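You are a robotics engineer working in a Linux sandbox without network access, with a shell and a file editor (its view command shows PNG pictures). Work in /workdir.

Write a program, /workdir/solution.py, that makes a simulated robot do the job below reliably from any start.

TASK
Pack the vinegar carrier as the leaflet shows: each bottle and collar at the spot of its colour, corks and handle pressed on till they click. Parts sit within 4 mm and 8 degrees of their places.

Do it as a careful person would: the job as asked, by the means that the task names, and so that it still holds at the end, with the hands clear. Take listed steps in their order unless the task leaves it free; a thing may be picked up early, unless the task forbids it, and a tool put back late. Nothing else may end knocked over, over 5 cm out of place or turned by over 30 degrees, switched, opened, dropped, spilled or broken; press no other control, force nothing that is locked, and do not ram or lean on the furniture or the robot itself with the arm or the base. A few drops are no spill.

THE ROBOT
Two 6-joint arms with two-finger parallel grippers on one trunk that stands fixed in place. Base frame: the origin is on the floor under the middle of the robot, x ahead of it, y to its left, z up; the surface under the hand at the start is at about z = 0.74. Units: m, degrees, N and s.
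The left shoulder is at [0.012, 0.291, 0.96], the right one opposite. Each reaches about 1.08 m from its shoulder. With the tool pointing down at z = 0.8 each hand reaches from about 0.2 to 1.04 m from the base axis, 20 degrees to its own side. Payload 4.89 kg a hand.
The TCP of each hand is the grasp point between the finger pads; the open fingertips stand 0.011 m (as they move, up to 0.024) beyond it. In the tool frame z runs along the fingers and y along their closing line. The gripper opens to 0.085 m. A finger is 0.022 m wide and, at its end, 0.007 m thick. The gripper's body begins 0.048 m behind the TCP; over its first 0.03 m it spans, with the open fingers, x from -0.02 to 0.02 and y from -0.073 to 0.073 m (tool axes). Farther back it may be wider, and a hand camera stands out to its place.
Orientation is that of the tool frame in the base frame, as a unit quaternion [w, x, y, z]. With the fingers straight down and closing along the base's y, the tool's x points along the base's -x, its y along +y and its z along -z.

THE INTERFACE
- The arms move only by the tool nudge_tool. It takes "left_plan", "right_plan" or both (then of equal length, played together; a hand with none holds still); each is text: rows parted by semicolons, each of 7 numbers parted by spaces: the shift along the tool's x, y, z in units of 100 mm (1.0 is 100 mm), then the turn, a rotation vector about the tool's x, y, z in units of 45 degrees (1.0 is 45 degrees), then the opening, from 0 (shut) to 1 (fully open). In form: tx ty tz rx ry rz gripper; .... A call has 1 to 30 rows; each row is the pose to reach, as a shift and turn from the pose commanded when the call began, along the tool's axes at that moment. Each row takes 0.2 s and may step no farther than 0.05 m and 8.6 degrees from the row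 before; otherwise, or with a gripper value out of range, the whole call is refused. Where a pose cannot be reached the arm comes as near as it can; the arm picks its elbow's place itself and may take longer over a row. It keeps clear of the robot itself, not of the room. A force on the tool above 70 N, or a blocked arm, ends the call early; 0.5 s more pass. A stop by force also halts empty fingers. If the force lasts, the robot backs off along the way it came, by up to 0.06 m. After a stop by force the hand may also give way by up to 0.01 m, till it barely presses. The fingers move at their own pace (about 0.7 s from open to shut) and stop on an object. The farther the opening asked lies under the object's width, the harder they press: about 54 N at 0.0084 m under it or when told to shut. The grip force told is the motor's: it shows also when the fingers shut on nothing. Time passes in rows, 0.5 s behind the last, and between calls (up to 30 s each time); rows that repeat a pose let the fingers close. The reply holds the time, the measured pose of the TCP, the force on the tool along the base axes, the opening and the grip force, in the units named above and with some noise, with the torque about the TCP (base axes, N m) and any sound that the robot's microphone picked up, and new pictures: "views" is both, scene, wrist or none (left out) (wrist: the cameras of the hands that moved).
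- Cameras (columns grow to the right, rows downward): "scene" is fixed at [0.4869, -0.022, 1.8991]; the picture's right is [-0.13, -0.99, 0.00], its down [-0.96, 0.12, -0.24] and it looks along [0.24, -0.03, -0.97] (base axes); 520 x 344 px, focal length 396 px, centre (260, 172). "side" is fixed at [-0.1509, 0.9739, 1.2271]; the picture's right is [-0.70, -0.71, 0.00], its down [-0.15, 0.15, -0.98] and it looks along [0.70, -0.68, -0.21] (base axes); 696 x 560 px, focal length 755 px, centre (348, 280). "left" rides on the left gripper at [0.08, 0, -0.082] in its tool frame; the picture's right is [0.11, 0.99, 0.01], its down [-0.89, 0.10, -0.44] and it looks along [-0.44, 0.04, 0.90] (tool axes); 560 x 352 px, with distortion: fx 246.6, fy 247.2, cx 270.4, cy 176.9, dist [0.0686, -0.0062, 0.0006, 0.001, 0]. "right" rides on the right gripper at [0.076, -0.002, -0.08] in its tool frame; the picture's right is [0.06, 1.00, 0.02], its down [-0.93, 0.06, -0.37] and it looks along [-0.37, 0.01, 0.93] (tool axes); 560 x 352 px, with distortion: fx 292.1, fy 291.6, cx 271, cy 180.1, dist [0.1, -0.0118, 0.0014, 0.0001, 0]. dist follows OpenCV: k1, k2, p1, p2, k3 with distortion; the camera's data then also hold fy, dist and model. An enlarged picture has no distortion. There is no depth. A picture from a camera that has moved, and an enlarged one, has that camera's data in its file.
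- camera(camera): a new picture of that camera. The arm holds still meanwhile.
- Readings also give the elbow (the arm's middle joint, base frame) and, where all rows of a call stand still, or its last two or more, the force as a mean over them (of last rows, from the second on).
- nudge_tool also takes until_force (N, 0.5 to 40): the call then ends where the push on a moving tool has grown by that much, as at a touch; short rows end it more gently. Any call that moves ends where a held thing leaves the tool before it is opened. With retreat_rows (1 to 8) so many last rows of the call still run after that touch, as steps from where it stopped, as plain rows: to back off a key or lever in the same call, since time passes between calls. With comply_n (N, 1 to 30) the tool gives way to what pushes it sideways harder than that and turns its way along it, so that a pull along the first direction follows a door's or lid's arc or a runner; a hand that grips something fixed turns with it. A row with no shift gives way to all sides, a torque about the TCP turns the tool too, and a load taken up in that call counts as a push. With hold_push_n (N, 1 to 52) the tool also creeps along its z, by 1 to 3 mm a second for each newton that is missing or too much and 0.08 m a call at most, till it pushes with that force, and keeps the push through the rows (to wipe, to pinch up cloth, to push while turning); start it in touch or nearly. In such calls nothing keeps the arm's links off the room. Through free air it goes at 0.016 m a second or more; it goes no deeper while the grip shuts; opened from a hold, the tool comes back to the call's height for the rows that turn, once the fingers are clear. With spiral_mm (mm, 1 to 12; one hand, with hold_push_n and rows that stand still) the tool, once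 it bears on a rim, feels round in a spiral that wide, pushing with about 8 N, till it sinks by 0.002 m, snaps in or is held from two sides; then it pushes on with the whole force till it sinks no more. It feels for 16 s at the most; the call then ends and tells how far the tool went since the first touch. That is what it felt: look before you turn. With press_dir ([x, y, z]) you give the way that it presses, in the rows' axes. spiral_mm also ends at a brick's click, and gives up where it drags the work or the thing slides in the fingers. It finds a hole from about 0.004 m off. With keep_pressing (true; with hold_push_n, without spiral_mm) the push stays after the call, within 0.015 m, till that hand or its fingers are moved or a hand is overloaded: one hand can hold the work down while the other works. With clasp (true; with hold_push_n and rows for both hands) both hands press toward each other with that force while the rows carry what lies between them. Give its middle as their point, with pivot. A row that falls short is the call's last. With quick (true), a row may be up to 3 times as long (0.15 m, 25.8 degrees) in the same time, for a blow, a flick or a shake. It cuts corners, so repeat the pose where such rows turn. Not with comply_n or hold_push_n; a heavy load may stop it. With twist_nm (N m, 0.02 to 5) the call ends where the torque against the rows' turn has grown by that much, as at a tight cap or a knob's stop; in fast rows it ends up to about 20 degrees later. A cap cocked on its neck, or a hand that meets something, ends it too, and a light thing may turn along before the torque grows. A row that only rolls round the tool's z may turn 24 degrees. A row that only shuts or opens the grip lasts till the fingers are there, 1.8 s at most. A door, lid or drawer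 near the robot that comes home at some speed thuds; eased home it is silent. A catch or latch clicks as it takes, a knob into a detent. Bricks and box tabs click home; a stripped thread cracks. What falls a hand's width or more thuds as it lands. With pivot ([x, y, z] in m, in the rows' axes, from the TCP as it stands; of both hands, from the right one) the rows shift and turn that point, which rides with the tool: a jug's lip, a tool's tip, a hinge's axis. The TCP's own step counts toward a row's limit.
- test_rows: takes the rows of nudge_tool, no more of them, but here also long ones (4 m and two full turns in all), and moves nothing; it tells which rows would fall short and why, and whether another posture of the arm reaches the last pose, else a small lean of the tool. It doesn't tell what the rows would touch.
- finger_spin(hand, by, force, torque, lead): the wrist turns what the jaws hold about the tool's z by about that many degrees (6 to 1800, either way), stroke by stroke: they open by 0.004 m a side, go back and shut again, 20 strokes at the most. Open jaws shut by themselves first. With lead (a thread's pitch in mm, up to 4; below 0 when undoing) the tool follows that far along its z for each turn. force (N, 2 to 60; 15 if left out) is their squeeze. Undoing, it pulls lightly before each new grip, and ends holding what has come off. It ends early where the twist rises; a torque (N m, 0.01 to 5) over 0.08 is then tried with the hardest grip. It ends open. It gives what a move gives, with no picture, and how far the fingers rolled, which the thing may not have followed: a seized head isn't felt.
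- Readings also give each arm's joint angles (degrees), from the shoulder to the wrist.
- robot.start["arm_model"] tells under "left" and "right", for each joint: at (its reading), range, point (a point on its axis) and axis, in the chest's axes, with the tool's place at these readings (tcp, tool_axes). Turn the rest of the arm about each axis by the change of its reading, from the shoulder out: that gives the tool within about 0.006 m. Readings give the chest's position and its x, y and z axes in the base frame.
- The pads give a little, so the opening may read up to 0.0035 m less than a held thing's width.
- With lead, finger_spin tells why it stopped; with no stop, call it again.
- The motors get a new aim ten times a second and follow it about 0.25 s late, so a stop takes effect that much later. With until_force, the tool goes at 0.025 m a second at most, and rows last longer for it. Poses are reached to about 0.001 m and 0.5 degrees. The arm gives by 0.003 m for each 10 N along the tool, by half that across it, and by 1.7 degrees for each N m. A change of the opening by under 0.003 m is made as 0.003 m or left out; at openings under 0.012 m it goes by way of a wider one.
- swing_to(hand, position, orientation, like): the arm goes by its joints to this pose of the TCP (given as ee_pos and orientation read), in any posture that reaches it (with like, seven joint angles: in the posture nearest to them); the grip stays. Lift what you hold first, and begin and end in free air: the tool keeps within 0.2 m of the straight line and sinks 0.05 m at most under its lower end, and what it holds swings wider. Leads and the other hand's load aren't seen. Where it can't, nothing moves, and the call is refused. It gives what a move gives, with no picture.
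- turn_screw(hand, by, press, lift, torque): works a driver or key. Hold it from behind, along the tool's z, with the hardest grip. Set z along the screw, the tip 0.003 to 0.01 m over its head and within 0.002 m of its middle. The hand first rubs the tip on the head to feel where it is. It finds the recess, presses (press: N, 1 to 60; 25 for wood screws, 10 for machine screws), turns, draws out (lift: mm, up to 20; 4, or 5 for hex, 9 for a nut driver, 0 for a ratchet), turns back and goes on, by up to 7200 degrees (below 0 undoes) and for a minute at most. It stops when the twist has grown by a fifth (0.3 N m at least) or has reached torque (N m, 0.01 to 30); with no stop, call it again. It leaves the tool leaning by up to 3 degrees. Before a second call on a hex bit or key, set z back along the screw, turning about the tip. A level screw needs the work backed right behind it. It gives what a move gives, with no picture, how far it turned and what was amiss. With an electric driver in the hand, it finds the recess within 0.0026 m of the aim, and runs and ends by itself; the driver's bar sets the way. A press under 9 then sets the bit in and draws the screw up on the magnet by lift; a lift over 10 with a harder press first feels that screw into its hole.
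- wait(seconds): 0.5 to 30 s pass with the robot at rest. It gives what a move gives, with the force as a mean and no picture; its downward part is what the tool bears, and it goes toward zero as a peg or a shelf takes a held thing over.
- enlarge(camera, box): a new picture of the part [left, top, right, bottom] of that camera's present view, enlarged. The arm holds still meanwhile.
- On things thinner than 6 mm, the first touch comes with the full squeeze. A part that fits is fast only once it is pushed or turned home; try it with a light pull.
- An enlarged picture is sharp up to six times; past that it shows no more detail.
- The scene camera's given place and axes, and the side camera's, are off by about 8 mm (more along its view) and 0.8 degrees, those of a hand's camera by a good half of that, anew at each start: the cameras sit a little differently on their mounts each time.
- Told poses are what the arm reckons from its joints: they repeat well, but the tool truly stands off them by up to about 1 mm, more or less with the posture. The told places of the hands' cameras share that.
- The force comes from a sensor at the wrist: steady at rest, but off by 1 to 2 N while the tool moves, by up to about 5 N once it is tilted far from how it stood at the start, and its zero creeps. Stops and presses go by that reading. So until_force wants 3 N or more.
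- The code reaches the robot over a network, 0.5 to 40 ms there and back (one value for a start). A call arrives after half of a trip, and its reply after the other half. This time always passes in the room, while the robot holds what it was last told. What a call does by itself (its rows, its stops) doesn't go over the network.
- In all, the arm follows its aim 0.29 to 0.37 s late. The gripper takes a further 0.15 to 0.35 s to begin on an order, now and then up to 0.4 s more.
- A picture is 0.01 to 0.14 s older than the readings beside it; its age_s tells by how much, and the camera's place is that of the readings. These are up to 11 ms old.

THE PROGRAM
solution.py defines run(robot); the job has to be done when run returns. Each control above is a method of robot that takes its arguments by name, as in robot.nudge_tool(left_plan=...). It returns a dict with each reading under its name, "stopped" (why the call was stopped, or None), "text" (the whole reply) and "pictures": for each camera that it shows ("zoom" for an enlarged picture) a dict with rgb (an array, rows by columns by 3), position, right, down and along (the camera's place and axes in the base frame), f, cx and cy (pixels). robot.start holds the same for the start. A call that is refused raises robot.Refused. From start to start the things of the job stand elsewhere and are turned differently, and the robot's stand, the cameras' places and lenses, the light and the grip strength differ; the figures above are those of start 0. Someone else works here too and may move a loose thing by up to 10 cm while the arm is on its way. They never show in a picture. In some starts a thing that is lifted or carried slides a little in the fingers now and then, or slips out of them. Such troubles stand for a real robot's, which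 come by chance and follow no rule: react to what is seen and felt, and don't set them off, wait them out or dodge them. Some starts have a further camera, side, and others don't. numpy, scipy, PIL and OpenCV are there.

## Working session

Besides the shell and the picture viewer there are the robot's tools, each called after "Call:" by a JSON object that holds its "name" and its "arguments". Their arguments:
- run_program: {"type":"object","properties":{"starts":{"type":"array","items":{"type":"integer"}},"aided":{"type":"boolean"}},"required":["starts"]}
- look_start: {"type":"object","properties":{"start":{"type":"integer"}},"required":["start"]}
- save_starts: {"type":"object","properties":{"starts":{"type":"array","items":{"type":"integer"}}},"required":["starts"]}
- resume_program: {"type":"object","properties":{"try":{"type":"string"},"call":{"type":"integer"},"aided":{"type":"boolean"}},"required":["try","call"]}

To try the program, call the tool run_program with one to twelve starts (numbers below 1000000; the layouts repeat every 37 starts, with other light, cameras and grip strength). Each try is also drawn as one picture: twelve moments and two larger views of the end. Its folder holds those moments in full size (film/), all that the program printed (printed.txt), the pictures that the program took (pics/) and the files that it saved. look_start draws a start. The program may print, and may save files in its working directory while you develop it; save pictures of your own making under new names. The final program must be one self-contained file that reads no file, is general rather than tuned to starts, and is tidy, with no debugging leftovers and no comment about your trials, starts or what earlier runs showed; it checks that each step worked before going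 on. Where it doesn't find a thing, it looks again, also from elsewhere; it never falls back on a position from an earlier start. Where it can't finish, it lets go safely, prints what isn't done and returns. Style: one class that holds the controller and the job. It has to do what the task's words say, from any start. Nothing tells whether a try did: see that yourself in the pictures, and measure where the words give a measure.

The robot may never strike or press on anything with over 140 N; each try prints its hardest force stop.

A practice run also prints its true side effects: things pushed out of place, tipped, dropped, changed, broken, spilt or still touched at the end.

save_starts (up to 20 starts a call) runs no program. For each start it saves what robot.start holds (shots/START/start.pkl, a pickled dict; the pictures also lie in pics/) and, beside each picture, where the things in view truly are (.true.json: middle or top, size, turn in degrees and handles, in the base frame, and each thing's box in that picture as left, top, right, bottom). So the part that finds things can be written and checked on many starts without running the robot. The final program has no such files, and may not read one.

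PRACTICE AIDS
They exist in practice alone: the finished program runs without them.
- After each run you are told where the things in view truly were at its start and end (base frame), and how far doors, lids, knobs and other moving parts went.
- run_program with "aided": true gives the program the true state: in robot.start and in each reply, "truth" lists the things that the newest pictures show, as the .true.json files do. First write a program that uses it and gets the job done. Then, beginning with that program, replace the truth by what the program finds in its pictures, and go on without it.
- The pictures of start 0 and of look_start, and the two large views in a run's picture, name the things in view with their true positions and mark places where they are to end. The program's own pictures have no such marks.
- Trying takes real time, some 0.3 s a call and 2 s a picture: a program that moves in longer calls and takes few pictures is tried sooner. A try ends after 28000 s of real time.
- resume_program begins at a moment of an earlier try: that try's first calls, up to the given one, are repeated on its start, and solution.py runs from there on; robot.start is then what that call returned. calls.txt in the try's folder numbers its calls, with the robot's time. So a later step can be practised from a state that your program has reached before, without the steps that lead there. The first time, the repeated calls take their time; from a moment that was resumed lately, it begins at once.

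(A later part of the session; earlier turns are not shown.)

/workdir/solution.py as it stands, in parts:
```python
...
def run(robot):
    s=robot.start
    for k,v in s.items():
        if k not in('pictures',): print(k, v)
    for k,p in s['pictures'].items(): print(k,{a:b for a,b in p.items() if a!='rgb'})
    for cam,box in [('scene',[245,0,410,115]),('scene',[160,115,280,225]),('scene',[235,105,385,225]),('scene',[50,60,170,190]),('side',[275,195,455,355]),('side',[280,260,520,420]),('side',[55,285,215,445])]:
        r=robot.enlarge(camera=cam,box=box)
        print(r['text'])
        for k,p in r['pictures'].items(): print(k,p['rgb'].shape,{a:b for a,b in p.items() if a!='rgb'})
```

View /workdir/runs/002_start0/pics/001_zoom.png

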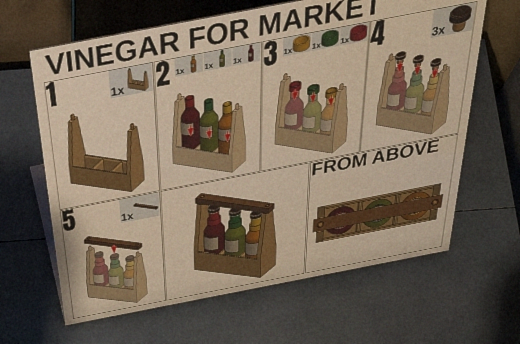

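View /workdir/runs/002_start0/pics/002_zoom.png

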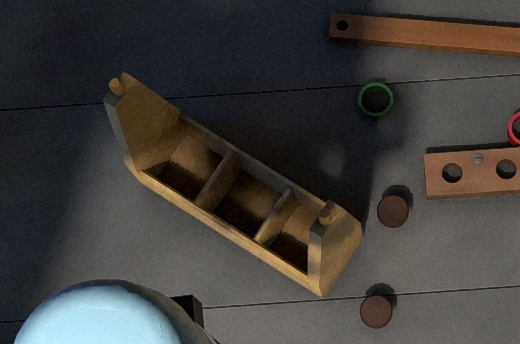

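View /workdir/runs/002_start0/pics/003_zoom.png

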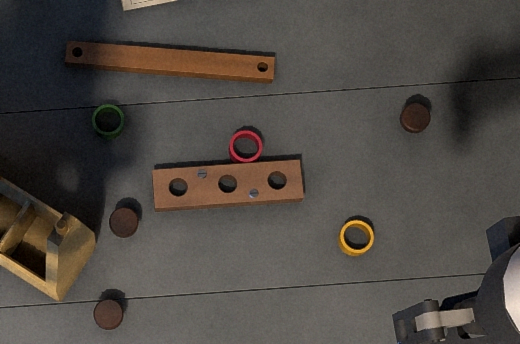

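View /workdir/runs/002_start0/pics/005_zoom.png

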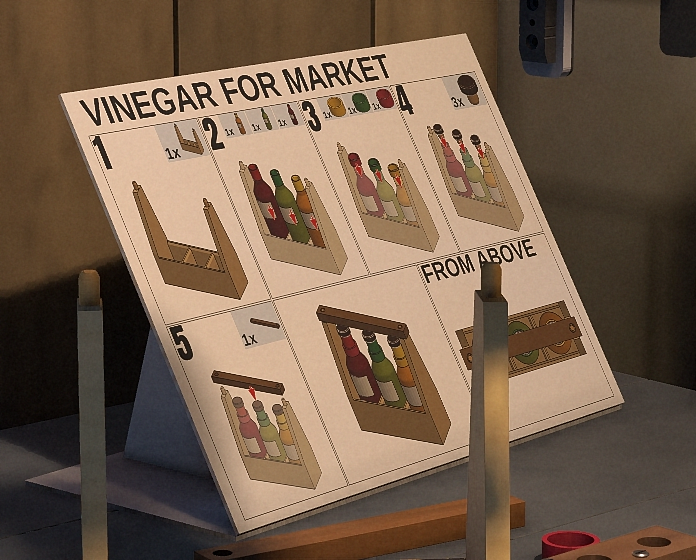

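View /workdir/runs/002_start0/pics/006_zoom.png

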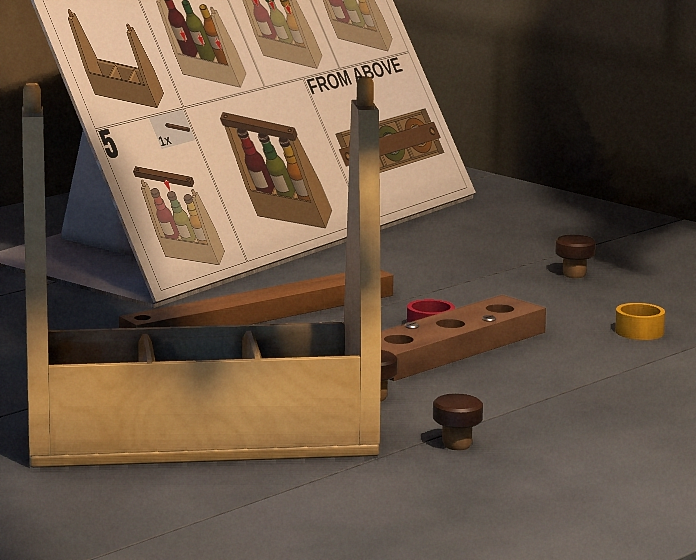

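View /workdir/runs/002_start0/pics/007_zoom.png

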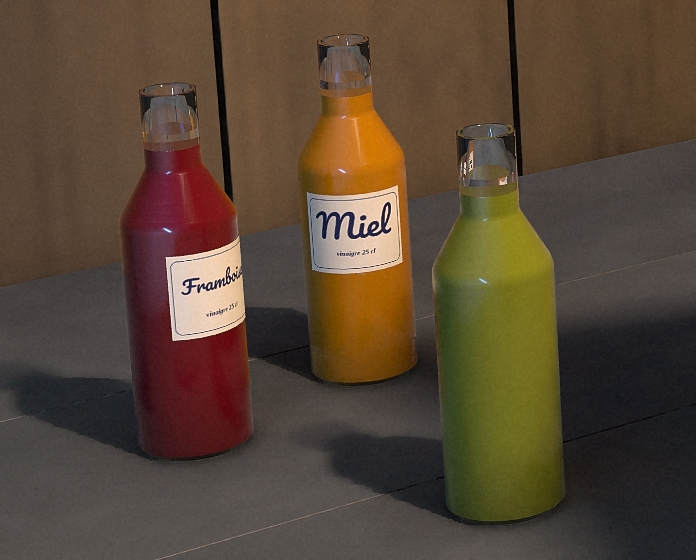

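View /workdir/runs/002_start0/film.png

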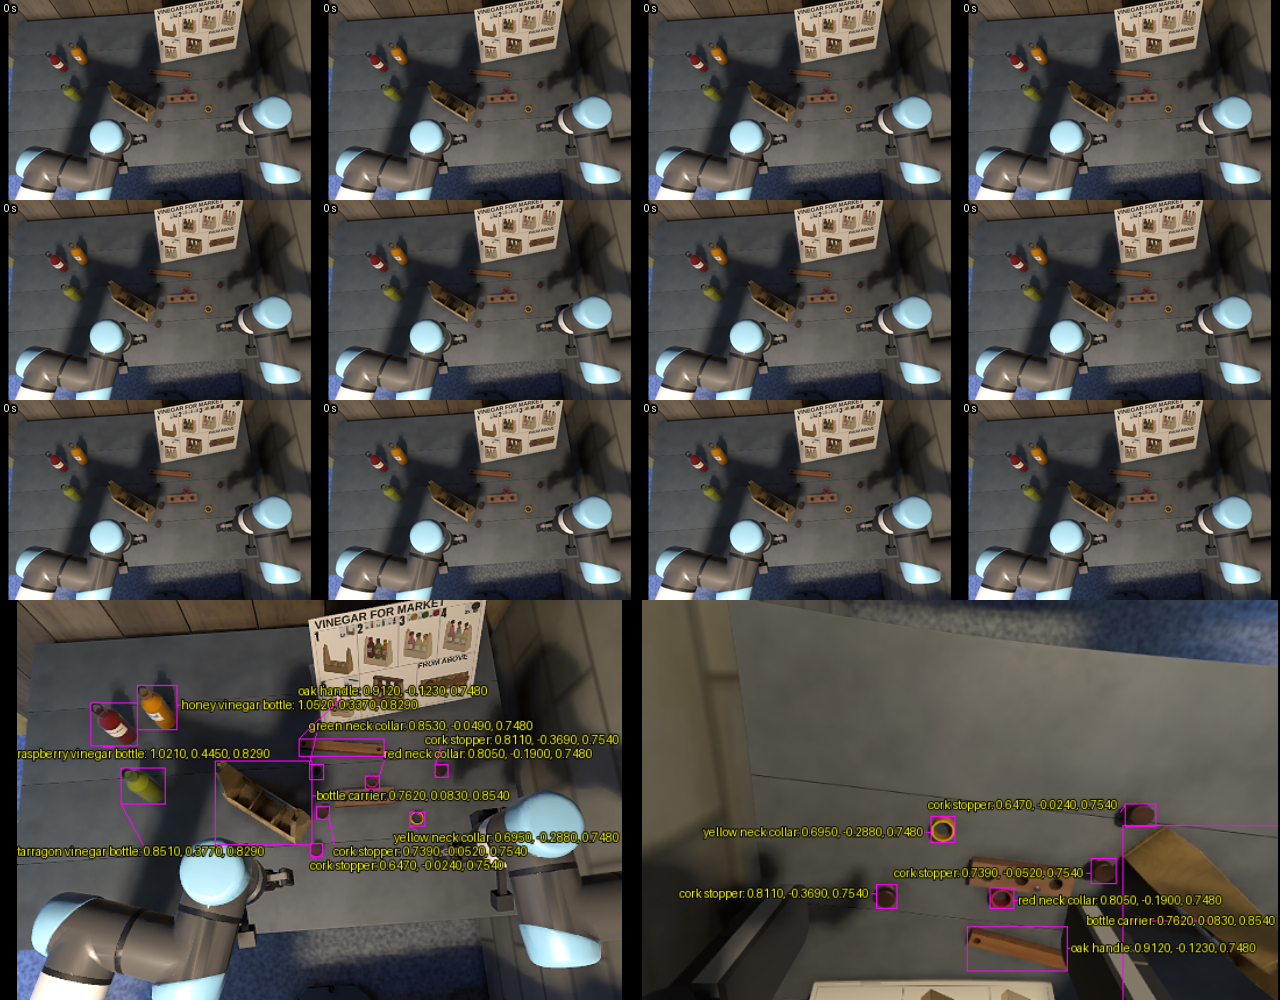

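```bash
cd /workdir; mkdir -p v; cat > mont.py <<'E'
import pickle,json,numpy as np,cv2,glob
from PIL import Image
ims=[]
for s in range(20):
    d=pickle.load(open(f'shots/{s}/start.pkl','rb'))
    im=d['pictures']['scene']['rgb'].copy()
    print(s,im.shape,list(d['pictures']),d['pictures']['scene']['position'],d['pictures']['scene']['f'],d['left_ee_pos'],d['right_ee_pos'],d['pictures']['left']['f'],d['pictures']['right']['f'],d['pictures']['left']['rgb'].shape)
    cv2.putText(im,str(s),(5,25),0,0.9,(255,255,0),2)
    ims.append(cv2.resize(im,(520,344)))
    T={}
    for f in glob.glob(f'shots/{s}/pics/*.true.json'):
        for t in json.load(open(f))['things']:
            T[(t['name'],tuple(t['centre']))]=t
    for k in sorted(T):
        t=T[k]
        print('    ',t['name'][:14],t['centre'],t['size'],t['yaw'],t['tilt'],t['foot_top_z'])
for k in range(0,20,9):
    g=ims[k:k+9]
    while len(g)%3: g.append(np.zeros_like(ims[0]))
    Image.fromarray(np.vstack([np.hstack(g[i:i+3]) for i in range(0,len(g),3)])).save(f'v/m{k}.png')
print(d['arm_model'])
E
python3 mont.py
```

```text
0 (344, 520, 3) ['scene', 'right', 'left', 'side'] [ 0.4869 -0.022   1.8991] 395.5 [0.553, 0.0928, 1.0995] [0.556, -0.2845, 1.1101] 246.6 292.1 (352, 560, 3)
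     bottle carrier [0.762, 0.083, 0.854] [0.212, 0.069, 0.228] 50.0 0 [0.74, 0.968]
     cork stopper [0.647, -0.024, 0.754] [0.031, 0.031, 0.029] 75.0 0 [0.74, 0.769]
     cork stopper [0.739, -0.052, 0.754] [0.031, 0.031, 0.029] 53.0 0 [0.74, 0.769]
     cork stopper [0.811, -0.369, 0.754] [0.031, 0.031, 0.029] 8.0 0 [0.74, 0.769]
     green neck col [0.853, -0.049, 0.748] [0.034, 0.034, 0.017] 139.0 0 [0.74, 0.757]
     honey vinegar  [1.052, 0.337, 0.829] [0.054, 0.054, 0.178] -119.0 0 [0.74, 0.918]
     oak handle [0.912, -0.123, 0.748] [0.224, 0.025, 0.017] 78.0 0 [0.74, 0.757]
     raspberry vine [1.021, 0.445, 0.829] [0.054, 0.054, 0.178] -74.0 0 [0.74, 0.918]
     red neck colla [0.805, -0.19, 0.748] [0.034, 0.034, 0.017] -112.0 0 [0.74, 0.757]
     tarragon vineg [0.851, 0.377, 0.829] [0.054, 0.054, 0.178] 68.0 0 [0.74, 0.918]
     yellow neck co [0.695, -0.288, 0.748] [0.034, 0.034, 0.017] -61.0 0 [0.74, 0.757]
1 (344, 520, 3) ['scene', 'right', 'left', 'side'] [ 0.5395 -0.3396  1.8172] 457.6 [0.5492, 0.1132, 1.0909] [0.514, -0.3169, 1.1146] 257.6 235.0 (352, 560, 3)
     bottle carrier [0.79, 0.048, 0.855] [0.201, 0.066, 0.217] -78.0 0 [0.746, 0.963]
     cork stopper [0.708, 0.137, 0.76] [0.029, 0.029, 0.027] 177.0 0 [0.746, 0.774]
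     cork stopper [0.717, -0.135, 0.76] [0.029, 0.029, 0.027] -126.0 0 [0.746, 0.774]
     cork stopper [0.985, -0.01, 0.76] [0.029, 0.029, 0.027] 114.0 0 [0.746, 0.774]
     green neck col [0.765, -0.436, 0.754] [0.032, 0.032, 0.016] -1.0 0 [0.746, 0.762]
     honey vinegar  [0.888, 0.053, 0.831] [0.051, 0.051, 0.169] 17.0 0 [0.746, 0.915]
     oak handle [0.917, -0.18, 0.754] [0.213, 0.024, 0.016] -81.0 0 [0.746, 0.762]
     raspberry vine [0.931, 0.261, 0.831] [0.051, 0.051, 0.169] 73.0 0 [0.746, 0.915]
     red neck colla [0.804, -0.129, 0.754] [0.032, 0.032, 0.016] -116.0 0 [0.746, 0.762]
     tarragon vineg [0.755, 0.22, 0.831] [0.051, 0.051, 0.169] -89.0 0 [0.746, 0.915]
     yellow neck co [0.82, -0.192, 0.754] [0.032, 0.032, 0.016] -146.0 0 [0.746, 0.762]
2 (344, 520, 3) ['scene', 'right', 'left', 'side'] [ 0.366  -0.1689  1.7576] 394.0 [0.5553, 0.0768, 1.074] [0.4836, -0.3834, 1.098] 290.9 238.6 (352, 560, 3)
     bottle carrier [0.689, 0.092, 0.856] [0.201, 0.066, 0.217] -99.0 0 [0.747, 0.964]
     cork stopper [0.459, -0.32, 0.761] [0.029, 0.029, 0.028] -7.0 0 [0.747, 0.775]
     cork stopper [0.612, -0.38, 0.761] [0.029, 0.029, 0.028] -146.0 0 [0.747, 0.775]
     cork stopper [0.67, -0.229, 0.761] [0.029, 0.029, 0.028] 143.0 0 [0.747, 0.775]
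     green neck col [0.62, -0.241, 0.755] [0.032, 0.032, 0.016] -23.0 0 [0.747, 0.763]
     honey vinegar  [0.521, 0.17, 0.832] [0.051, 0.051, 0.169] -89.0 0 [0.747, 0.916]
     oak handle [0.767, -0.213, 0.755] [0.213, 0.024, 0.016] -87.0 0 [0.747, 0.763]
     raspberry vine [0.592, 0.341, 0.832] [0.051, 0.051, 0.169] -102.0 0 [0.747, 0.916]
     red neck colla [0.625, -0.306, 0.755] [0.032, 0.032, 0.016] 7.0 0 [0.747, 0.763]
     tarragon vineg [0.737, 0.269, 0.832] [0.051, 0.051, 0.169] 120.0 0 [0.747, 0.916]
     yellow neck co [0.704, -0.108, 0.755] [0.032, 0.032, 0.016] -82.0 0 [0.747, 0.763]
3 (344, 520, 3) ['scene', 'right', 'left', 'side'] [ 0.3952 -0.2751  1.8559] 349.2 [0.4687, 0.0732, 1.1356] [0.6329, -0.4897, 1.1314] 243.9 225.9 (352, 560, 3)
     bottle carrier [0.57, 0.102, 0.861] [0.217, 0.071, 0.234] 22.0 0 [0.744, 0.978]
     cork stopper [0.522, -0.218, 0.759] [0.031, 0.031, 0.03] -178.0 0 [0.744, 0.774]
     cork stopper [0.672, -0.094, 0.759] [0.031, 0.031, 0.03] -129.0 0 [0.744, 0.774]
     cork stopper [0.677, -0.022, 0.759] [0.031, 0.031, 0.03] 160.0 0 [0.744, 0.774]
     green neck col [0.728, -0.106, 0.753] [0.035, 0.035, 0.017] 10.0 0 [0.744, 0.761]
     honey vinegar  [0.774, 0.161, 0.835] [0.055, 0.055, 0.182] -32.0 0 [0.744, 0.926]
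     oak handle [0.817, -0.123, 0.753] [0.23, 0.025, 0.017] -107.0 0 [0.744, 0.761]
     raspberry vine [0.617, 0.21, 0.835] [0.055, 0.055, 0.182] 108.0 0 [0.744, 0.926]
     red neck colla [0.721, -0.181, 0.753] [0.035, 0.035, 0.017] 23.0 0 [0.744, 0.761]
     tarragon vineg [0.692, 0.456, 0.835] [0.055, 0.055, 0.182] -41.0 0 [0.744, 0.926]
     yellow neck co [0.616, -0.34, 0.753] [0.035, 0.035, 0.017] -177.0 0 [0.744, 0.761]
4 (344, 520, 3) ['scene', 'right', 'left', 'side'] [0.8173 0.0144 1.832 ] 407.8 [0.6092, 0.2135, 1.0851] [0.5387, -0.3122, 1.1062] 238.3 297.9 (352, 560, 3)
     bottle carrier [0.696, 0.085, 0.851] [0.199, 0.065, 0.215] -74.0 0 [0.743, 0.958]
     cork stopper [0.613, 0.061, 0.757] [0.029, 0.029, 0.027] 139.0 0 [0.743, 0.77]
     cork stopper [0.783, -0.176, 0.757] [0.029, 0.029, 0.027] 78.0 0 [0.743, 0.77]
     cork stopper [0.924, 0.171, 0.757] [0.029, 0.029, 0.027] -24.0 0 [0.743, 0.77]
     green neck col [0.851, 0.045, 0.751] [0.032, 0.032, 0.016] -60.0 0 [0.743, 0.759]
     honey vinegar  [0.631, 0.436, 0.827] [0.05, 0.05, 0.167] 46.0 0 [0.743, 0.91]
     oak handle [0.885, -0.119, 0.751] [0.211, 0.023, 0.016] -78.0 0 [0.743, 0.759]
     raspberry vine [0.804, 0.423, 0.827] [0.05, 0.05, 0.167] 34.0 0 [0.743, 0.91]
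     red neck colla [0.691, -0.23, 0.751] [0.032, 0.032, 0.016] 141.0 0 [0.743, 0.759]
     tarragon vineg [0.784, 0.283, 0.827] [0.05, 0.05, 0.167] -24.0 0 [0.743, 0.91]
     yellow neck co [0.807, -0.278, 0.751] [0.032, 0.032, 0.016] -145.0 0 [0.743, 0.759]
5 (344, 520, 3) ['scene', 'right', 'left', 'side'] [0.2662 0.2937 1.8116] 472.6 [0.6901, 0.3783, 1.0618] [0.5324, -0.1753, 1.0529] 238.8 253.2 (352, 560, 3)
     bottle carrier [0.637, 0.209, 0.858] [0.2, 0.065, 0.216] 12.0 0 [0.75, 0.966]
     cork stopper [0.458, -0.17, 0.763] [0.029, 0.029, 0.027] 115.0 0 [0.75, 0.777]
     cork stopper [0.464, 0.009, 0.763] [0.029, 0.029, 0.027] -29.0 0 [0.75, 0.777]
     cork stopper [0.544, 0.047, 0.763] [0.029, 0.029, 0.027] -12.0 0 [0.75, 0.777]
     green neck col [0.697, -0.268, 0.758] [0.032, 0.032, 0.016] 90.0 0 [0.75, 0.765]
     honey vinegar  [0.78, 0.304, 0.834] [0.051, 0.051, 0.168] -180.0 0 [0.75, 0.918]
     leaflet [0.912, -0.151, 0.874] [0.394, 0.181, 0.249] -90.0 0 [0.75, 0.999]
     oak handle [0.693, -0.047, 0.758] [0.212, 0.023, 0.016] -83.0 0 [0.75, 0.765]
     raspberry vine [0.572, 0.372, 0.834] [0.051, 0.051, 0.168] -172.0 0 [0.75, 0.918]
     red neck colla [0.64, 0.01, 0.758] [0.032, 0.032, 0.016] -125.0 0 [0.75, 0.765]
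     tarragon vineg [0.714, 0.431, 0.834] [0.051, 0.051, 0.168] -15.0 0 [0.75, 0.918]
     yellow neck co [0.625, -0.109, 0.758] [0.032, 0.032, 0.016] -56.0 0 [0.75, 0.765]
6 (344, 520, 3) ['scene', 'right', 'left', 'side'] [ 0.3609 -0.1317  1.8477] 428.5 [0.6644, 0.2739, 1.0817] [0.6102, -0.2734, 1.0986] 248.6 264.6 (352, 560, 3)
     bottle carrier [0.693, 0.07, 0.85] [0.215, 0.07, 0.232] -88.0 0 [0.734, 0.966]
     cork stopper [0.596, 0.094, 0.749] [0.031, 0.031, 0.029] 178.0 0 [0.734, 0.763]
     cork stopper [0.644, -0.32, 0.749] [0.031, 0.031, 0.029] -113.0 0 [0.734, 0.763]
     cork stopper [0.772, -0.187, 0.749] [0.031, 0.031, 0.029] -2.0 0 [0.734, 0.763]
     green neck col [0.837, -0.18, 0.742] [0.035, 0.035, 0.017] -94.0 0 [0.734, 0.751]
     honey vinegar  [0.537, 0.276, 0.824] [0.055, 0.055, 0.181] 148.0 0 [0.734, 0.914]
     oak handle [0.812, 0.101, 0.742] [0.228, 0.025, 0.017] 89.0 0 [0.734, 0.751]
     raspberry vine [0.777, 0.372, 0.824] [0.055, 0.055, 0.181] -45.0 0 [0.734, 0.914]
     red neck colla [0.554, -0.078, 0.742] [0.035, 0.035, 0.017] 128.0 0 [0.734, 0.751]
     tarragon vineg [0.724, 0.279, 0.824] [0.055, 0.055, 0.181] -119.0 0 [0.734, 0.914]
     yellow neck co [0.779, -0.117, 0.742] [0.035, 0.035, 0.017] 177.0 0 [0.734, 0.751]
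7 (344, 520, 3) ['scene', 'right', 'left', 'side'] [ 0.4297 -0.0722  1.7594] 451.8 [0.5548, 0.0838, 1.0537] [0.5308, -0.2824, 1.0741] 243.0 284.0 (352, 560, 3)
     bottle carrier [0.769, 0.103, 0.854] [0.218, 0.071, 0.235] 79.0 0 [0.737, 0.972]
     cork stopper [0.662, -0.036, 0.752] [0.032, 0.032, 0.03] -171.0 0 [0.737, 0.767]
     cork stopper [0.676, -0.34, 0.752] [0.032, 0.032, 0.03] -129.0 0 [0.737, 0.767]
     cork stopper [0.696, -0.269, 0.752] [0.032, 0.032, 0.03] -11.0 0 [0.737, 0.767]
     green neck col [0.791, -0.325, 0.745] [0.035, 0.035, 0.017] -54.0 0 [0.737, 0.754]
     honey vinegar  [0.664, 0.28, 0.828] [0.055, 0.055, 0.183] -116.0 0 [0.737, 0.92]
     oak handle [0.854, -0.211, 0.745] [0.231, 0.026, 0.017] -75.0 0 [0.737, 0.754]
     raspberry vine [0.871, 0.168, 0.828] [0.055, 0.055, 0.183] -94.0 0 [0.737, 0.92]
     red neck colla [0.775, -0.176, 0.745] [0.035, 0.035, 0.017] -134.0 0 [0.737, 0.754]
     tarragon vineg [0.584, 0.178, 0.828] [0.055, 0.055, 0.183] 22.0 0 [0.737, 0.92]
     yellow neck co [0.804, -0.064, 0.745] [0.035, 0.035, 0.017] 62.0 0 [0.737, 0.754]
8 (344, 520, 3) ['scene', 'right', 'left', 'side'] [ 0.51   -0.1888  1.8097] 472.6 [0.5221, 0.2055, 1.119] [0.5422, -0.1406, 1.1282] 240.9 257.6 (352, 560, 3)
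     bottle carrier [0.737, 0.172, 0.851] [0.219, 0.072, 0.236] -99.0 0 [0.733, 0.969]
     cork stopper [0.623, 0.09, 0.748] [0.032, 0.032, 0.03] -13.0 0 [0.733, 0.763]
     cork stopper [0.651, 0.181, 0.748] [0.032, 0.032, 0.03] -73.0 0 [0.733, 0.763]
     cork stopper [0.827, 0.239, 0.748] [0.032, 0.032, 0.03] -12.0 0 [0.733, 0.763]
     green neck col [0.83, 0.013, 0.742] [0.035, 0.035, 0.017] 98.0 0 [0.733, 0.75]
     honey vinegar  [0.927, 0.29, 0.825] [0.056, 0.056, 0.184] -68.0 0 [0.733, 0.917]
     oak handle [0.909, 0.059, 0.742] [0.232, 0.026, 0.017] -77.0 0 [0.733, 0.75]
     raspberry vine [0.745, 0.436, 0.825] [0.056, 0.056, 0.184] 63.0 0 [0.733, 0.917]
     red neck colla [0.793, -0.139, 0.742] [0.035, 0.035, 0.017] 138.0 0 [0.733, 0.75]
     tarragon vineg [0.628, 0.319, 0.825] [0.056, 0.056, 0.184] -168.0 0 [0.733, 0.917]
     yellow neck co [0.762, -0.064, 0.742] [0.035, 0.035, 0.017] 167.0 0 [0.733, 0.75]
9 (344, 520, 3) ['scene', 'right', 'left', 'side'] [ 0.4849 -0.1949  1.8314] 472.6 [0.5545, 0.0827, 1.0351] [0.5212, -0.3042, 1.087] 303.3 280.5 (352, 560, 3)
     bottle carrier [0.88, 0.01, 0.842] [0.198, 0.065, 0.214] -118.0 0 [0.736, 0.949]
     cork stopper [0.601, -0.101, 0.749] [0.029, 0.029, 0.027] 5.0 0 [0.736, 0.763]
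     cork stopper [0.661, 0.096, 0.749] [0.029, 0.029, 0.027] 21.0 0 [0.736, 0.763]
     cork stopper [0.76, -0.07, 0.749] [0.029, 0.029, 0.027] 147.0 0 [0.736, 0.763]
     green neck col [0.802, -0.287, 0.743] [0.032, 0.032, 0.015] -45.0 0 [0.736, 0.751]
     honey vinegar  [0.854, 0.275, 0.819] [0.05, 0.05, 0.166] 22.0 0 [0.736, 0.902]
     oak handle [0.916, -0.329, 0.743] [0.21, 0.023, 0.015] -59.0 0 [0.736, 0.751]
     raspberry vine [0.993, 0.149, 0.819] [0.05, 0.05, 0.166] -11.0 0 [0.736, 0.902]
     red neck colla [0.697, -0.343, 0.743] [0.032, 0.032, 0.015] -79.0 0 [0.736, 0.751]
     tarragon vineg [0.752, 0.169, 0.819] [0.05, 0.05, 0.166] 145.0 0 [0.736, 0.902]
     yellow neck co [0.821, -0.169, 0.743] [0.032, 0.032, 0.015] -176.0 0 [0.736, 0.751]
10 (344, 520, 3) ['scene', 'right', 'left', 'side'] [ 0.6079 -0.0385  1.8844] 349.0 [0.6465, 0.2165, 1.0667] [0.6886, -0.3693, 1.0315] 242.3 251.3 (352, 560, 3)
     bottle carrier [0.84, 0.03, 0.838] [0.198, 0.065, 0.213] -40.0 0 [0.732, 0.945]
     cork stopper [0.856, -0.155, 0.745] [0.029, 0.029, 0.027] -34.0 0 [0.732, 0.759]
     cork stopper [0.928, -0.178, 0.745] [0.029, 0.029, 0.027] 78.0 0 [0.732, 0.759]
     cork stopper [0.934, -0.253, 0.745] [0.029, 0.029, 0.027] 180.0 0 [0.732, 0.759]
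     green neck col [0.865, -0.253, 0.739] [0.032, 0.032, 0.015] 69.0 0 [0.732, 0.747]
     honey vinegar  [0.744, 0.255, 0.814] [0.05, 0.05, 0.166] -7.0 0 [0.732, 0.897]
     oak handle [0.986, -0.134, 0.739] [0.209, 0.023, 0.015] -95.0 0 [0.732, 0.747]
     raspberry vine [0.952, 0.281, 0.814] [0.05, 0.05, 0.166] 157.0 0 [0.732, 0.897]
     red neck colla [0.903, -0.095, 0.739] [0.032, 0.032, 0.015] -110.0 0 [0.732, 0.747]
     tarragon vineg [0.899, 0.393, 0.814] [0.05, 0.05, 0.166] 84.0 0 [0.732, 0.897]
     yellow neck co [0.742, -0.176, 0.739] [0.032, 0.032, 0.015] -107.0 0 [0.732, 0.747]
11 (344, 520, 3) ['scene', 'right', 'left', 'side'] [0.4373 0.1714 1.7894] 412.4 [0.5171, 0.2166, 1.1233] [0.5984, -0.3939, 1.0532] 225.9 257.4 (352, 560, 3)
     bottle carrier [0.888, 0.035, 0.84] [0.193, 0.063, 0.208] -23.0 0 [0.736, 0.944]
     cork stopper [0.66, -0.128, 0.749] [0.028, 0.028, 0.026] -126.0 0 [0.736, 0.762]
     cork stopper [0.7, 0.064, 0.749] [0.028, 0.028, 0.026] 63.0 0 [0.736, 0.762]
     cork stopper [0.971, -0.303, 0.749] [0.028, 0.028, 0.026] -30.0 0 [0.736, 0.762]
     green neck col [0.807, -0.301, 0.743] [0.031, 0.031, 0.015] -159.0 0 [0.736, 0.751]
     honey vinegar  [0.715, 0.246, 0.817] [0.049, 0.049, 0.162] 119.0 0 [0.736, 0.898]
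     oak handle [0.926, -0.179, 0.743] [0.205, 0.023, 0.015] 82.0 0 [0.736, 0.751]
     raspberry vine [0.891, 0.444, 0.817] [0.049, 0.049, 0.162] -41.0 0 [0.736, 0.898]
     red neck colla [0.843, -0.169, 0.743] [0.031, 0.031, 0.015] 130.0 0 [0.736, 0.751]
     tarragon vineg [0.858, 0.305, 0.817] [0.049, 0.049, 0.162] 114.0 0 [0.736, 0.898]
     yellow neck co [0.841, -0.088, 0.743] [0.031, 0.031, 0.015] -54.0 0 [0.736, 0.751]
12 (344, 520, 3) ['scene', 'right', 'left', 'side'] [ 0.3531 -0.1911  1.7716] 472.6 [0.5428, 0.1407, 1.1361] [0.5634, -0.3766, 1.0683] 240.6 254.1 (352, 560, 3)
     bottle carrier [0.666, 0.028, 0.852] [0.216, 0.071, 0.233] 20.0 0 [0.736, 0.969]
     cork stopper [0.673, -0.342, 0.75] [0.031, 0.031, 0.03] -99.0 0 [0.736, 0.765]
     cork stopper [0.857, -0.341, 0.75] [0.031, 0.031, 0.03] 22.0 0 [0.736, 0.765]
     cork stopper [0.871, 0.007, 0.75] [0.031, 0.031, 0.03] 76.0 0 [0.736, 0.765]
     green neck col [0.7, -0.148, 0.744] [0.035, 0.035, 0.017] -138.0 0 [0.736, 0.752]
     honey vinegar  [0.759, 0.297, 0.826] [0.055, 0.055, 0.182] 82.0 0 [0.736, 0.917]
     oak handle [0.816, -0.166, 0.744] [0.229, 0.025, 0.017] -76.0 0 [0.736, 0.752]
     raspberry vine [0.762, 0.163, 0.826] [0.055, 0.055, 0.182] 43.0 0 [0.736, 0.917]
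     red neck colla [0.745, -0.291, 0.744] [0.035, 0.035, 0.017] 62.0 0 [0.736, 0.752]
     tarragon vineg [0.538, 0.199, 0.826] [0.055, 0.055, 0.182] 35.0 0 [0.736, 0.917]
     yellow neck co [0.77, -0.18, 0.744] [0.035, 0.035, 0.017] -36.0 0 [0.736, 0.752]
13 (344, 520, 3) ['scene', 'right', 'left', 'side'] [ 0.4372 -0.2504  1.8649] 344.9 [0.5461, 0.1269, 1.0292] [0.6581, -0.4195, 1.0391] 280.9 294.1 (352, 560, 3)
     bottle carrier [0.736, 0.012, 0.846] [0.212, 0.069, 0.228] -101.0 0 [0.732, 0.96]
     cork stopper [0.604, -0.068, 0.746] [0.031, 0.031, 0.029] -119.0 0 [0.732, 0.761]
     cork stopper [0.826, 0.197, 0.746] [0.031, 0.031, 0.029] 68.0 0 [0.732, 0.761]
     cork stopper [0.87, -0.026, 0.746] [0.031, 0.031, 0.029] -58.0 0 [0.732, 0.761]
     green neck col [0.734, -0.157, 0.74] [0.034, 0.034, 0.017] 132.0 0 [0.732, 0.749]
     honey vinegar  [0.892, 0.107, 0.821] [0.054, 0.054, 0.178] -7.0 0 [0.732, 0.91]
     leaflet [1.013, -0.375, 0.872] [0.443, 0.203, 0.28] -99.0 0 [0.732, 1.012]
     oak handle [0.863, -0.186, 0.74] [0.224, 0.025, 0.017] -88.0 0 [0.732, 0.749]
     raspberry vine [0.653, 0.11, 0.821] [0.054, 0.054, 0.178] 19.0 0 [0.732, 0.91]
     red neck colla [0.599, -0.378, 0.74] [0.034, 0.034, 0.017] 151.0 0 [0.732, 0.749]
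     tarragon vineg [0.862, 0.322, 0.821] [0.054, 0.054, 0.178] -57.0 0 [0.732, 0.91]
     yellow neck co [0.744, -0.222, 0.74] [0.034, 0.034, 0.017] -27.0 0 [0.732, 0.749]
14 (344, 520, 3) ['scene', 'right', 'left', 'side'] [0.4343 0.0815 1.8394] 472.6 [0.5473, 0.1218, 1.1126] [0.6254, -0.3283, 1.0308] 243.3 265.1 (352, 560, 3)
     bottle carrier [0.803, 0.068, 0.84] [0.198, 0.065, 0.214] -95.0 0 [0.733, 0.946]
     cork stopper [0.7, -0.049, 0.746] [0.029, 0.029, 0.027] 159.0 0 [0.733, 0.76]
     cork stopper [0.739, -0.244, 0.746] [0.029, 0.029, 0.027] 109.0 0 [0.733, 0.76]
     cork stopper [0.922, -0.335, 0.746] [0.029, 0.029, 0.027] -47.0 0 [0.733, 0.76]
     green neck col [0.805, -0.298, 0.741] [0.032, 0.032, 0.015] -58.0 0 [0.733, 0.748]
     honey vinegar  [0.693, 0.385, 0.816] [0.05, 0.05, 0.166] -136.0 0 [0.733, 0.899]
     oak handle [0.921, -0.063, 0.741] [0.21, 0.023, 0.015] -97.0 0 [0.733, 0.748]
     raspberry vine [0.846, 0.333, 0.816] [0.05, 0.05, 0.166] -57.0 0 [0.733, 0.899]
     red neck colla [0.788, -0.075, 0.741] [0.032, 0.032, 0.015] -98.0 0 [0.733, 0.748]
     tarragon vineg [0.844, 0.466, 0.816] [0.05, 0.05, 0.166] -108.0 0 [0.733, 0.899]
     yellow neck co [0.815, -0.25, 0.741] [0.032, 0.032, 0.015] 51.0 0 [0.733, 0.748]
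15 (344, 520, 3) ['scene', 'right', 'left', 'side'] [ 0.9038 -0.0426  1.8958] 450.8 [0.6069, 0.2633, 1.122] [0.5958, -0.3248, 1.0441] 270.2 252.7 (352, 560, 3)
     bottle carrier [0.83, 0.16, 0.841] [0.19, 0.062, 0.205] -160.0 0 [0.739, 0.944]
     cork stopper [0.541, -0.064, 0.752] [0.027, 0.027, 0.026] -136.0 0 [0.739, 0.765]
     cork stopper [0.551, 0.035, 0.752] [0.027, 0.027, 0.026] -3.0 0 [0.739, 0.765]
     cork stopper [0.784, 0.037, 0.752] [0.027, 0.027, 0.026] -122.0 0 [0.739, 0.765]
     green neck col [0.826, -0.101, 0.746] [0.031, 0.031, 0.015] 127.0 0 [0.739, 0.754]
     honey vinegar  [0.638, 0.242, 0.819] [0.048, 0.048, 0.16] 152.0 0 [0.739, 0.898]
     oak handle [0.936, -0.091, 0.746] [0.201, 0.022, 0.015] 83.0 0 [0.739, 0.754]
     raspberry vine [0.649, 0.415, 0.819] [0.048, 0.048, 0.16] -27.0 0 [0.739, 0.898]
     red neck colla [0.9, -0.236, 0.746] [0.031, 0.031, 0.015] 82.0 0 [0.739, 0.754]
     tarragon vineg [0.855, 0.271, 0.819] [0.048, 0.048, 0.16] -11.0 0 [0.739, 0.898]
     yellow neck co [0.849, -0.192, 0.746] [0.031, 0.031, 0.015] -19.0 0 [0.739, 0.754]
16 (344, 520, 3) ['scene', 'right', 'left', 'side'] [0.4213 0.0701 1.8725] 467.3 [0.5364, 0.162, 1.1014] [0.5914, -0.2268, 1.0753] 231.0 257.4 (352, 560, 3)
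     bottle carrier [0.619, 0.056, 0.842] [0.195, 0.064, 0.21] -81.0 0 [0.737, 0.947]
     cork stopper [0.512, 0.03, 0.75] [0.028, 0.028, 0.027] 161.0 0 [0.737, 0.763]
     cork stopper [0.784, 0.076, 0.75] [0.028, 0.028, 0.027] 9.0 0 [0.737, 0.763]
     cork stopper [0.855, -0.135, 0.75] [0.028, 0.028, 0.027] 164.0 0 [0.737, 0.763]
     green neck col [0.696, -0.17, 0.744] [0.031, 0.031, 0.015] 117.0 0 [0.737, 0.752]
     honey vinegar  [0.563, 0.341, 0.818] [0.049, 0.049, 0.163] -33.0 0 [0.737, 0.9]
     oak handle [0.77, -0.131, 0.744] [0.206, 0.023, 0.015] -102.0 0 [0.737, 0.752]
     raspberry vine [0.739, 0.29, 0.818] [0.049, 0.049, 0.163] -40.0 0 [0.737, 0.9]
     red neck colla [0.674, -0.229, 0.744] [0.031, 0.031, 0.015] -79.0 0 [0.737, 0.752]
     tarragon vineg [0.637, 0.487, 0.818] [0.049, 0.049, 0.163] 94.0 0 [0.737, 0.9]
     yellow neck co [0.742, 0.038, 0.744] [0.031, 0.031, 0.015] 14.0 0 [0.737, 0.752]
17 (344, 520, 3) ['scene', 'right', 'left', 'side'] [0.8599 0.1305 1.953 ] 312.2 [0.538, 0.1601, 1.0423] [0.4913, -0.2703, 1.1341] 270.6 262.2 (352, 560, 3)
     bottle carrier [0.62, 0.042, 0.851] [0.206, 0.067, 0.222] 14.0 0 [0.74, 0.962]
     cork stopper [0.521, -0.137, 0.754] [0.03, 0.03, 0.028] 29.0 0 [0.74, 0.768]
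     cork stopper [0.744, -0.374, 0.754] [0.03, 0.03, 0.028] 41.0 0 [0.74, 0.768]
     cork stopper [0.781, 0.026, 0.754] [0.03, 0.03, 0.028] 154.0 0 [0.74, 0.768]
     green neck col [0.819, -0.149, 0.748] [0.033, 0.033, 0.016] -103.0 0 [0.74, 0.756]
     honey vinegar  [0.638, 0.232, 0.826] [0.052, 0.052, 0.173] 75.0 0 [0.74, 0.913]
     oak handle [0.893, -0.06, 0.748] [0.218, 0.024, 0.016] 79.0 0 [0.74, 0.756]
     raspberry vine [0.766, 0.263, 0.826] [0.052, 0.052, 0.173] 179.0 0 [0.74, 0.913]
     red neck colla [0.67, -0.313, 0.748] [0.033, 0.033, 0.016] 57.0 0 [0.74, 0.756]
     tarragon vineg [0.718, 0.425, 0.826] [0.052, 0.052, 0.173] -30.0 0 [0.74, 0.913]
     yellow neck co [0.779, -0.205, 0.748] [0.033, 0.033, 0.016] -44.0 0 [0.74, 0.756]
18 (344, 520, 3) ['scene', 'right', 'left', 'side'] [ 0.5939 -0.1392  1.8485] 472.6 [0.556, 0.0723, 1.0599] [0.457, -0.3892, 1.094] 251.7 293.0 (352, 560, 3)
     bottle carrier [0.801, 0.036, 0.85] [0.211, 0.069, 0.227] 121.0 0 [0.736, 0.964]
     cork stopper [0.633, -0.152, 0.751] [0.03, 0.03, 0.029] -134.0 0 [0.736, 0.765]
     cork stopper [0.771, -0.117, 0.751] [0.03, 0.03, 0.029] -90.0 0 [0.736, 0.765]
     cork stopper [0.986, -0.242, 0.751] [0.03, 0.03, 0.029] 115.0 0 [0.736, 0.765]
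     green neck col [0.831, -0.378, 0.745] [0.034, 0.034, 0.016] -11.0 0 [0.736, 0.753]
     honey vinegar  [0.774, 0.219, 0.825] [0.053, 0.053, 0.177] -57.0 0 [0.736, 0.913]
     oak handle [0.92, -0.246, 0.745] [0.223, 0.025, 0.016] -96.0 0 [0.736, 0.753]
     raspberry vine [0.949, 0.281, 0.825] [0.053, 0.053, 0.177] -144.0 0 [0.736, 0.913]
     red neck colla [0.857, -0.175, 0.745] [0.034, 0.034, 0.016] -161.0 0 [0.736, 0.753]
     tarragon vineg [0.932, 0.193, 0.825] [0.053, 0.053, 0.177] 79.0 0 [0.736, 0.913]
     yellow neck co [0.67, -0.364, 0.745] [0.034, 0.034, 0.016] -85.0 0 [0.736, 0.753]
19 (344, 520, 3) ['scene', 'right', 'left', 'side'] [ 0.5239 -0.1028  1.8965] 375.3 [0.5894, 0.1393, 1.0487] [0.5491, -0.3833, 1.1299] 283.7 255.1 (352, 560, 3)
     bottle carrier [0.864, 0.082, 0.842] [0.192, 0.063, 0.207] 11.0 0 [0.738, 0.945]
     cork stopper [0.649, -0.273, 0.751] [0.028, 0.028, 0.026] -97.0 0 [0.738, 0.764]
     cork stopper [0.698, 0.003, 0.751] [0.028, 0.028, 0.026] 3.0 0 [0.738, 0.764]
     cork stopper [0.718, -0.139, 0.751] [0.028, 0.028, 0.026] -172.0 0 [0.738, 0.764]
     green neck col [0.859, -0.357, 0.745] [0.031, 0.031, 0.015] 74.0 0 [0.738, 0.753]
     honey vinegar  [0.934, 0.386, 0.819] [0.049, 0.049, 0.161] 177.0 0 [0.738, 0.899]
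     oak handle [0.949, -0.164, 0.745] [0.203, 0.022, 0.015] -106.0 0 [0.738, 0.753]
     raspberry vine [0.94, 0.224, 0.819] [0.049, 0.049, 0.161] -68.0 0 [0.738, 0.899]
     red neck colla [0.747, -0.094, 0.745] [0.031, 0.031, 0.015] -69.0 0 [0.738, 0.753]
     tarragon vineg [0.66, 0.059, 0.819] [0.049, 0.049, 0.161] 113.0 0 [0.738, 0.899]
     yellow neck co [0.851, -0.246, 0.745] [0.031, 0.031, 0.015] 106.0 0 [0.738, 0.753]
{'left': {'at': [15.01, 13.68, 0.0, 88.48, 102.25, 89.96, 15.01], 'range': [[-170.0, 170.0], [-95.0, 112.0], [0.0, 0.0], [2.0, 164.0], [-66.0, 273.0], [-170.0, 170.0], [-175.0, 175.0]], 'point': [[0.06, 0.42, 0.0], [0.0243, 0.2867, 0.0], [0.0243, 0.2867, 0.0], [0.1553, 0.3872, 0.4129], [0.5254, 0.2879, 0.3303], [0.4925, 0.1653, 0.3303], [0.5892, 0.1393, 0.2305]], 'axis': [[0.0, 0.0, -1.0], [0.259, 0.9659, 0.0], [0.0, 0.0, 0.0], [0.259, 0.9659, 0.0], [-0.259, -0.9659, 0.0], [0.9659, -0.259, 0.0014], [-0.0012, 0.001, 1.0]], 'slides': [False, False, False, False, False, False, False], 'tcp': [0.5894, 0.1391, 0.0884], 'tool_axes': [[-1.0, 0.0, -0.0012], [0.0, 1.0, -0.001], [0.0012, -0.001, -1.0]]}, 'right': {'at': [-11.56, -2.7, 0.0, 94.53, 91.81, 90.03, -11.54], 'range': [[-170.0, 170.0], [-95.0, 112.0], [0.0, 0.0], [2.0, 164.0], [-66.0, 273.0], [-170.0, 170.0], [-175.0, 175.0]], 'point': [[0.06, -0.42, 0.0], [0.0877, -0.2848, 0.0], [0.0877, -0.2848, 0.0], [0.0418, -0.4091, 0.4245], [0.4256, -0.4876, 0.412], [0.4511, -0.3632, 0.412], [0.549, -0.3833, 0.312]], 'axis': [[0.0, 0.0, 1.0], [0.2004, 0.9797, 0.0], [0.0, 0.0, 0.0], [0.2004, 0.9797, 0.0], [-0.2004, -0.9797, 0.0], [-0.9797, 0.2004, 0.0003], [-0.0004, -0.0004, -1.0]], 'slides': [False, False, False, False, False, False, False], 'tcp': [0.5489, -0.3833, 0.1699], 'tool_axes': [[-1.0, 0.0003, 0.0004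], [0.0003, 1.0, -0.0004], [-0.0004, -0.0004, -1.0]]}}
```

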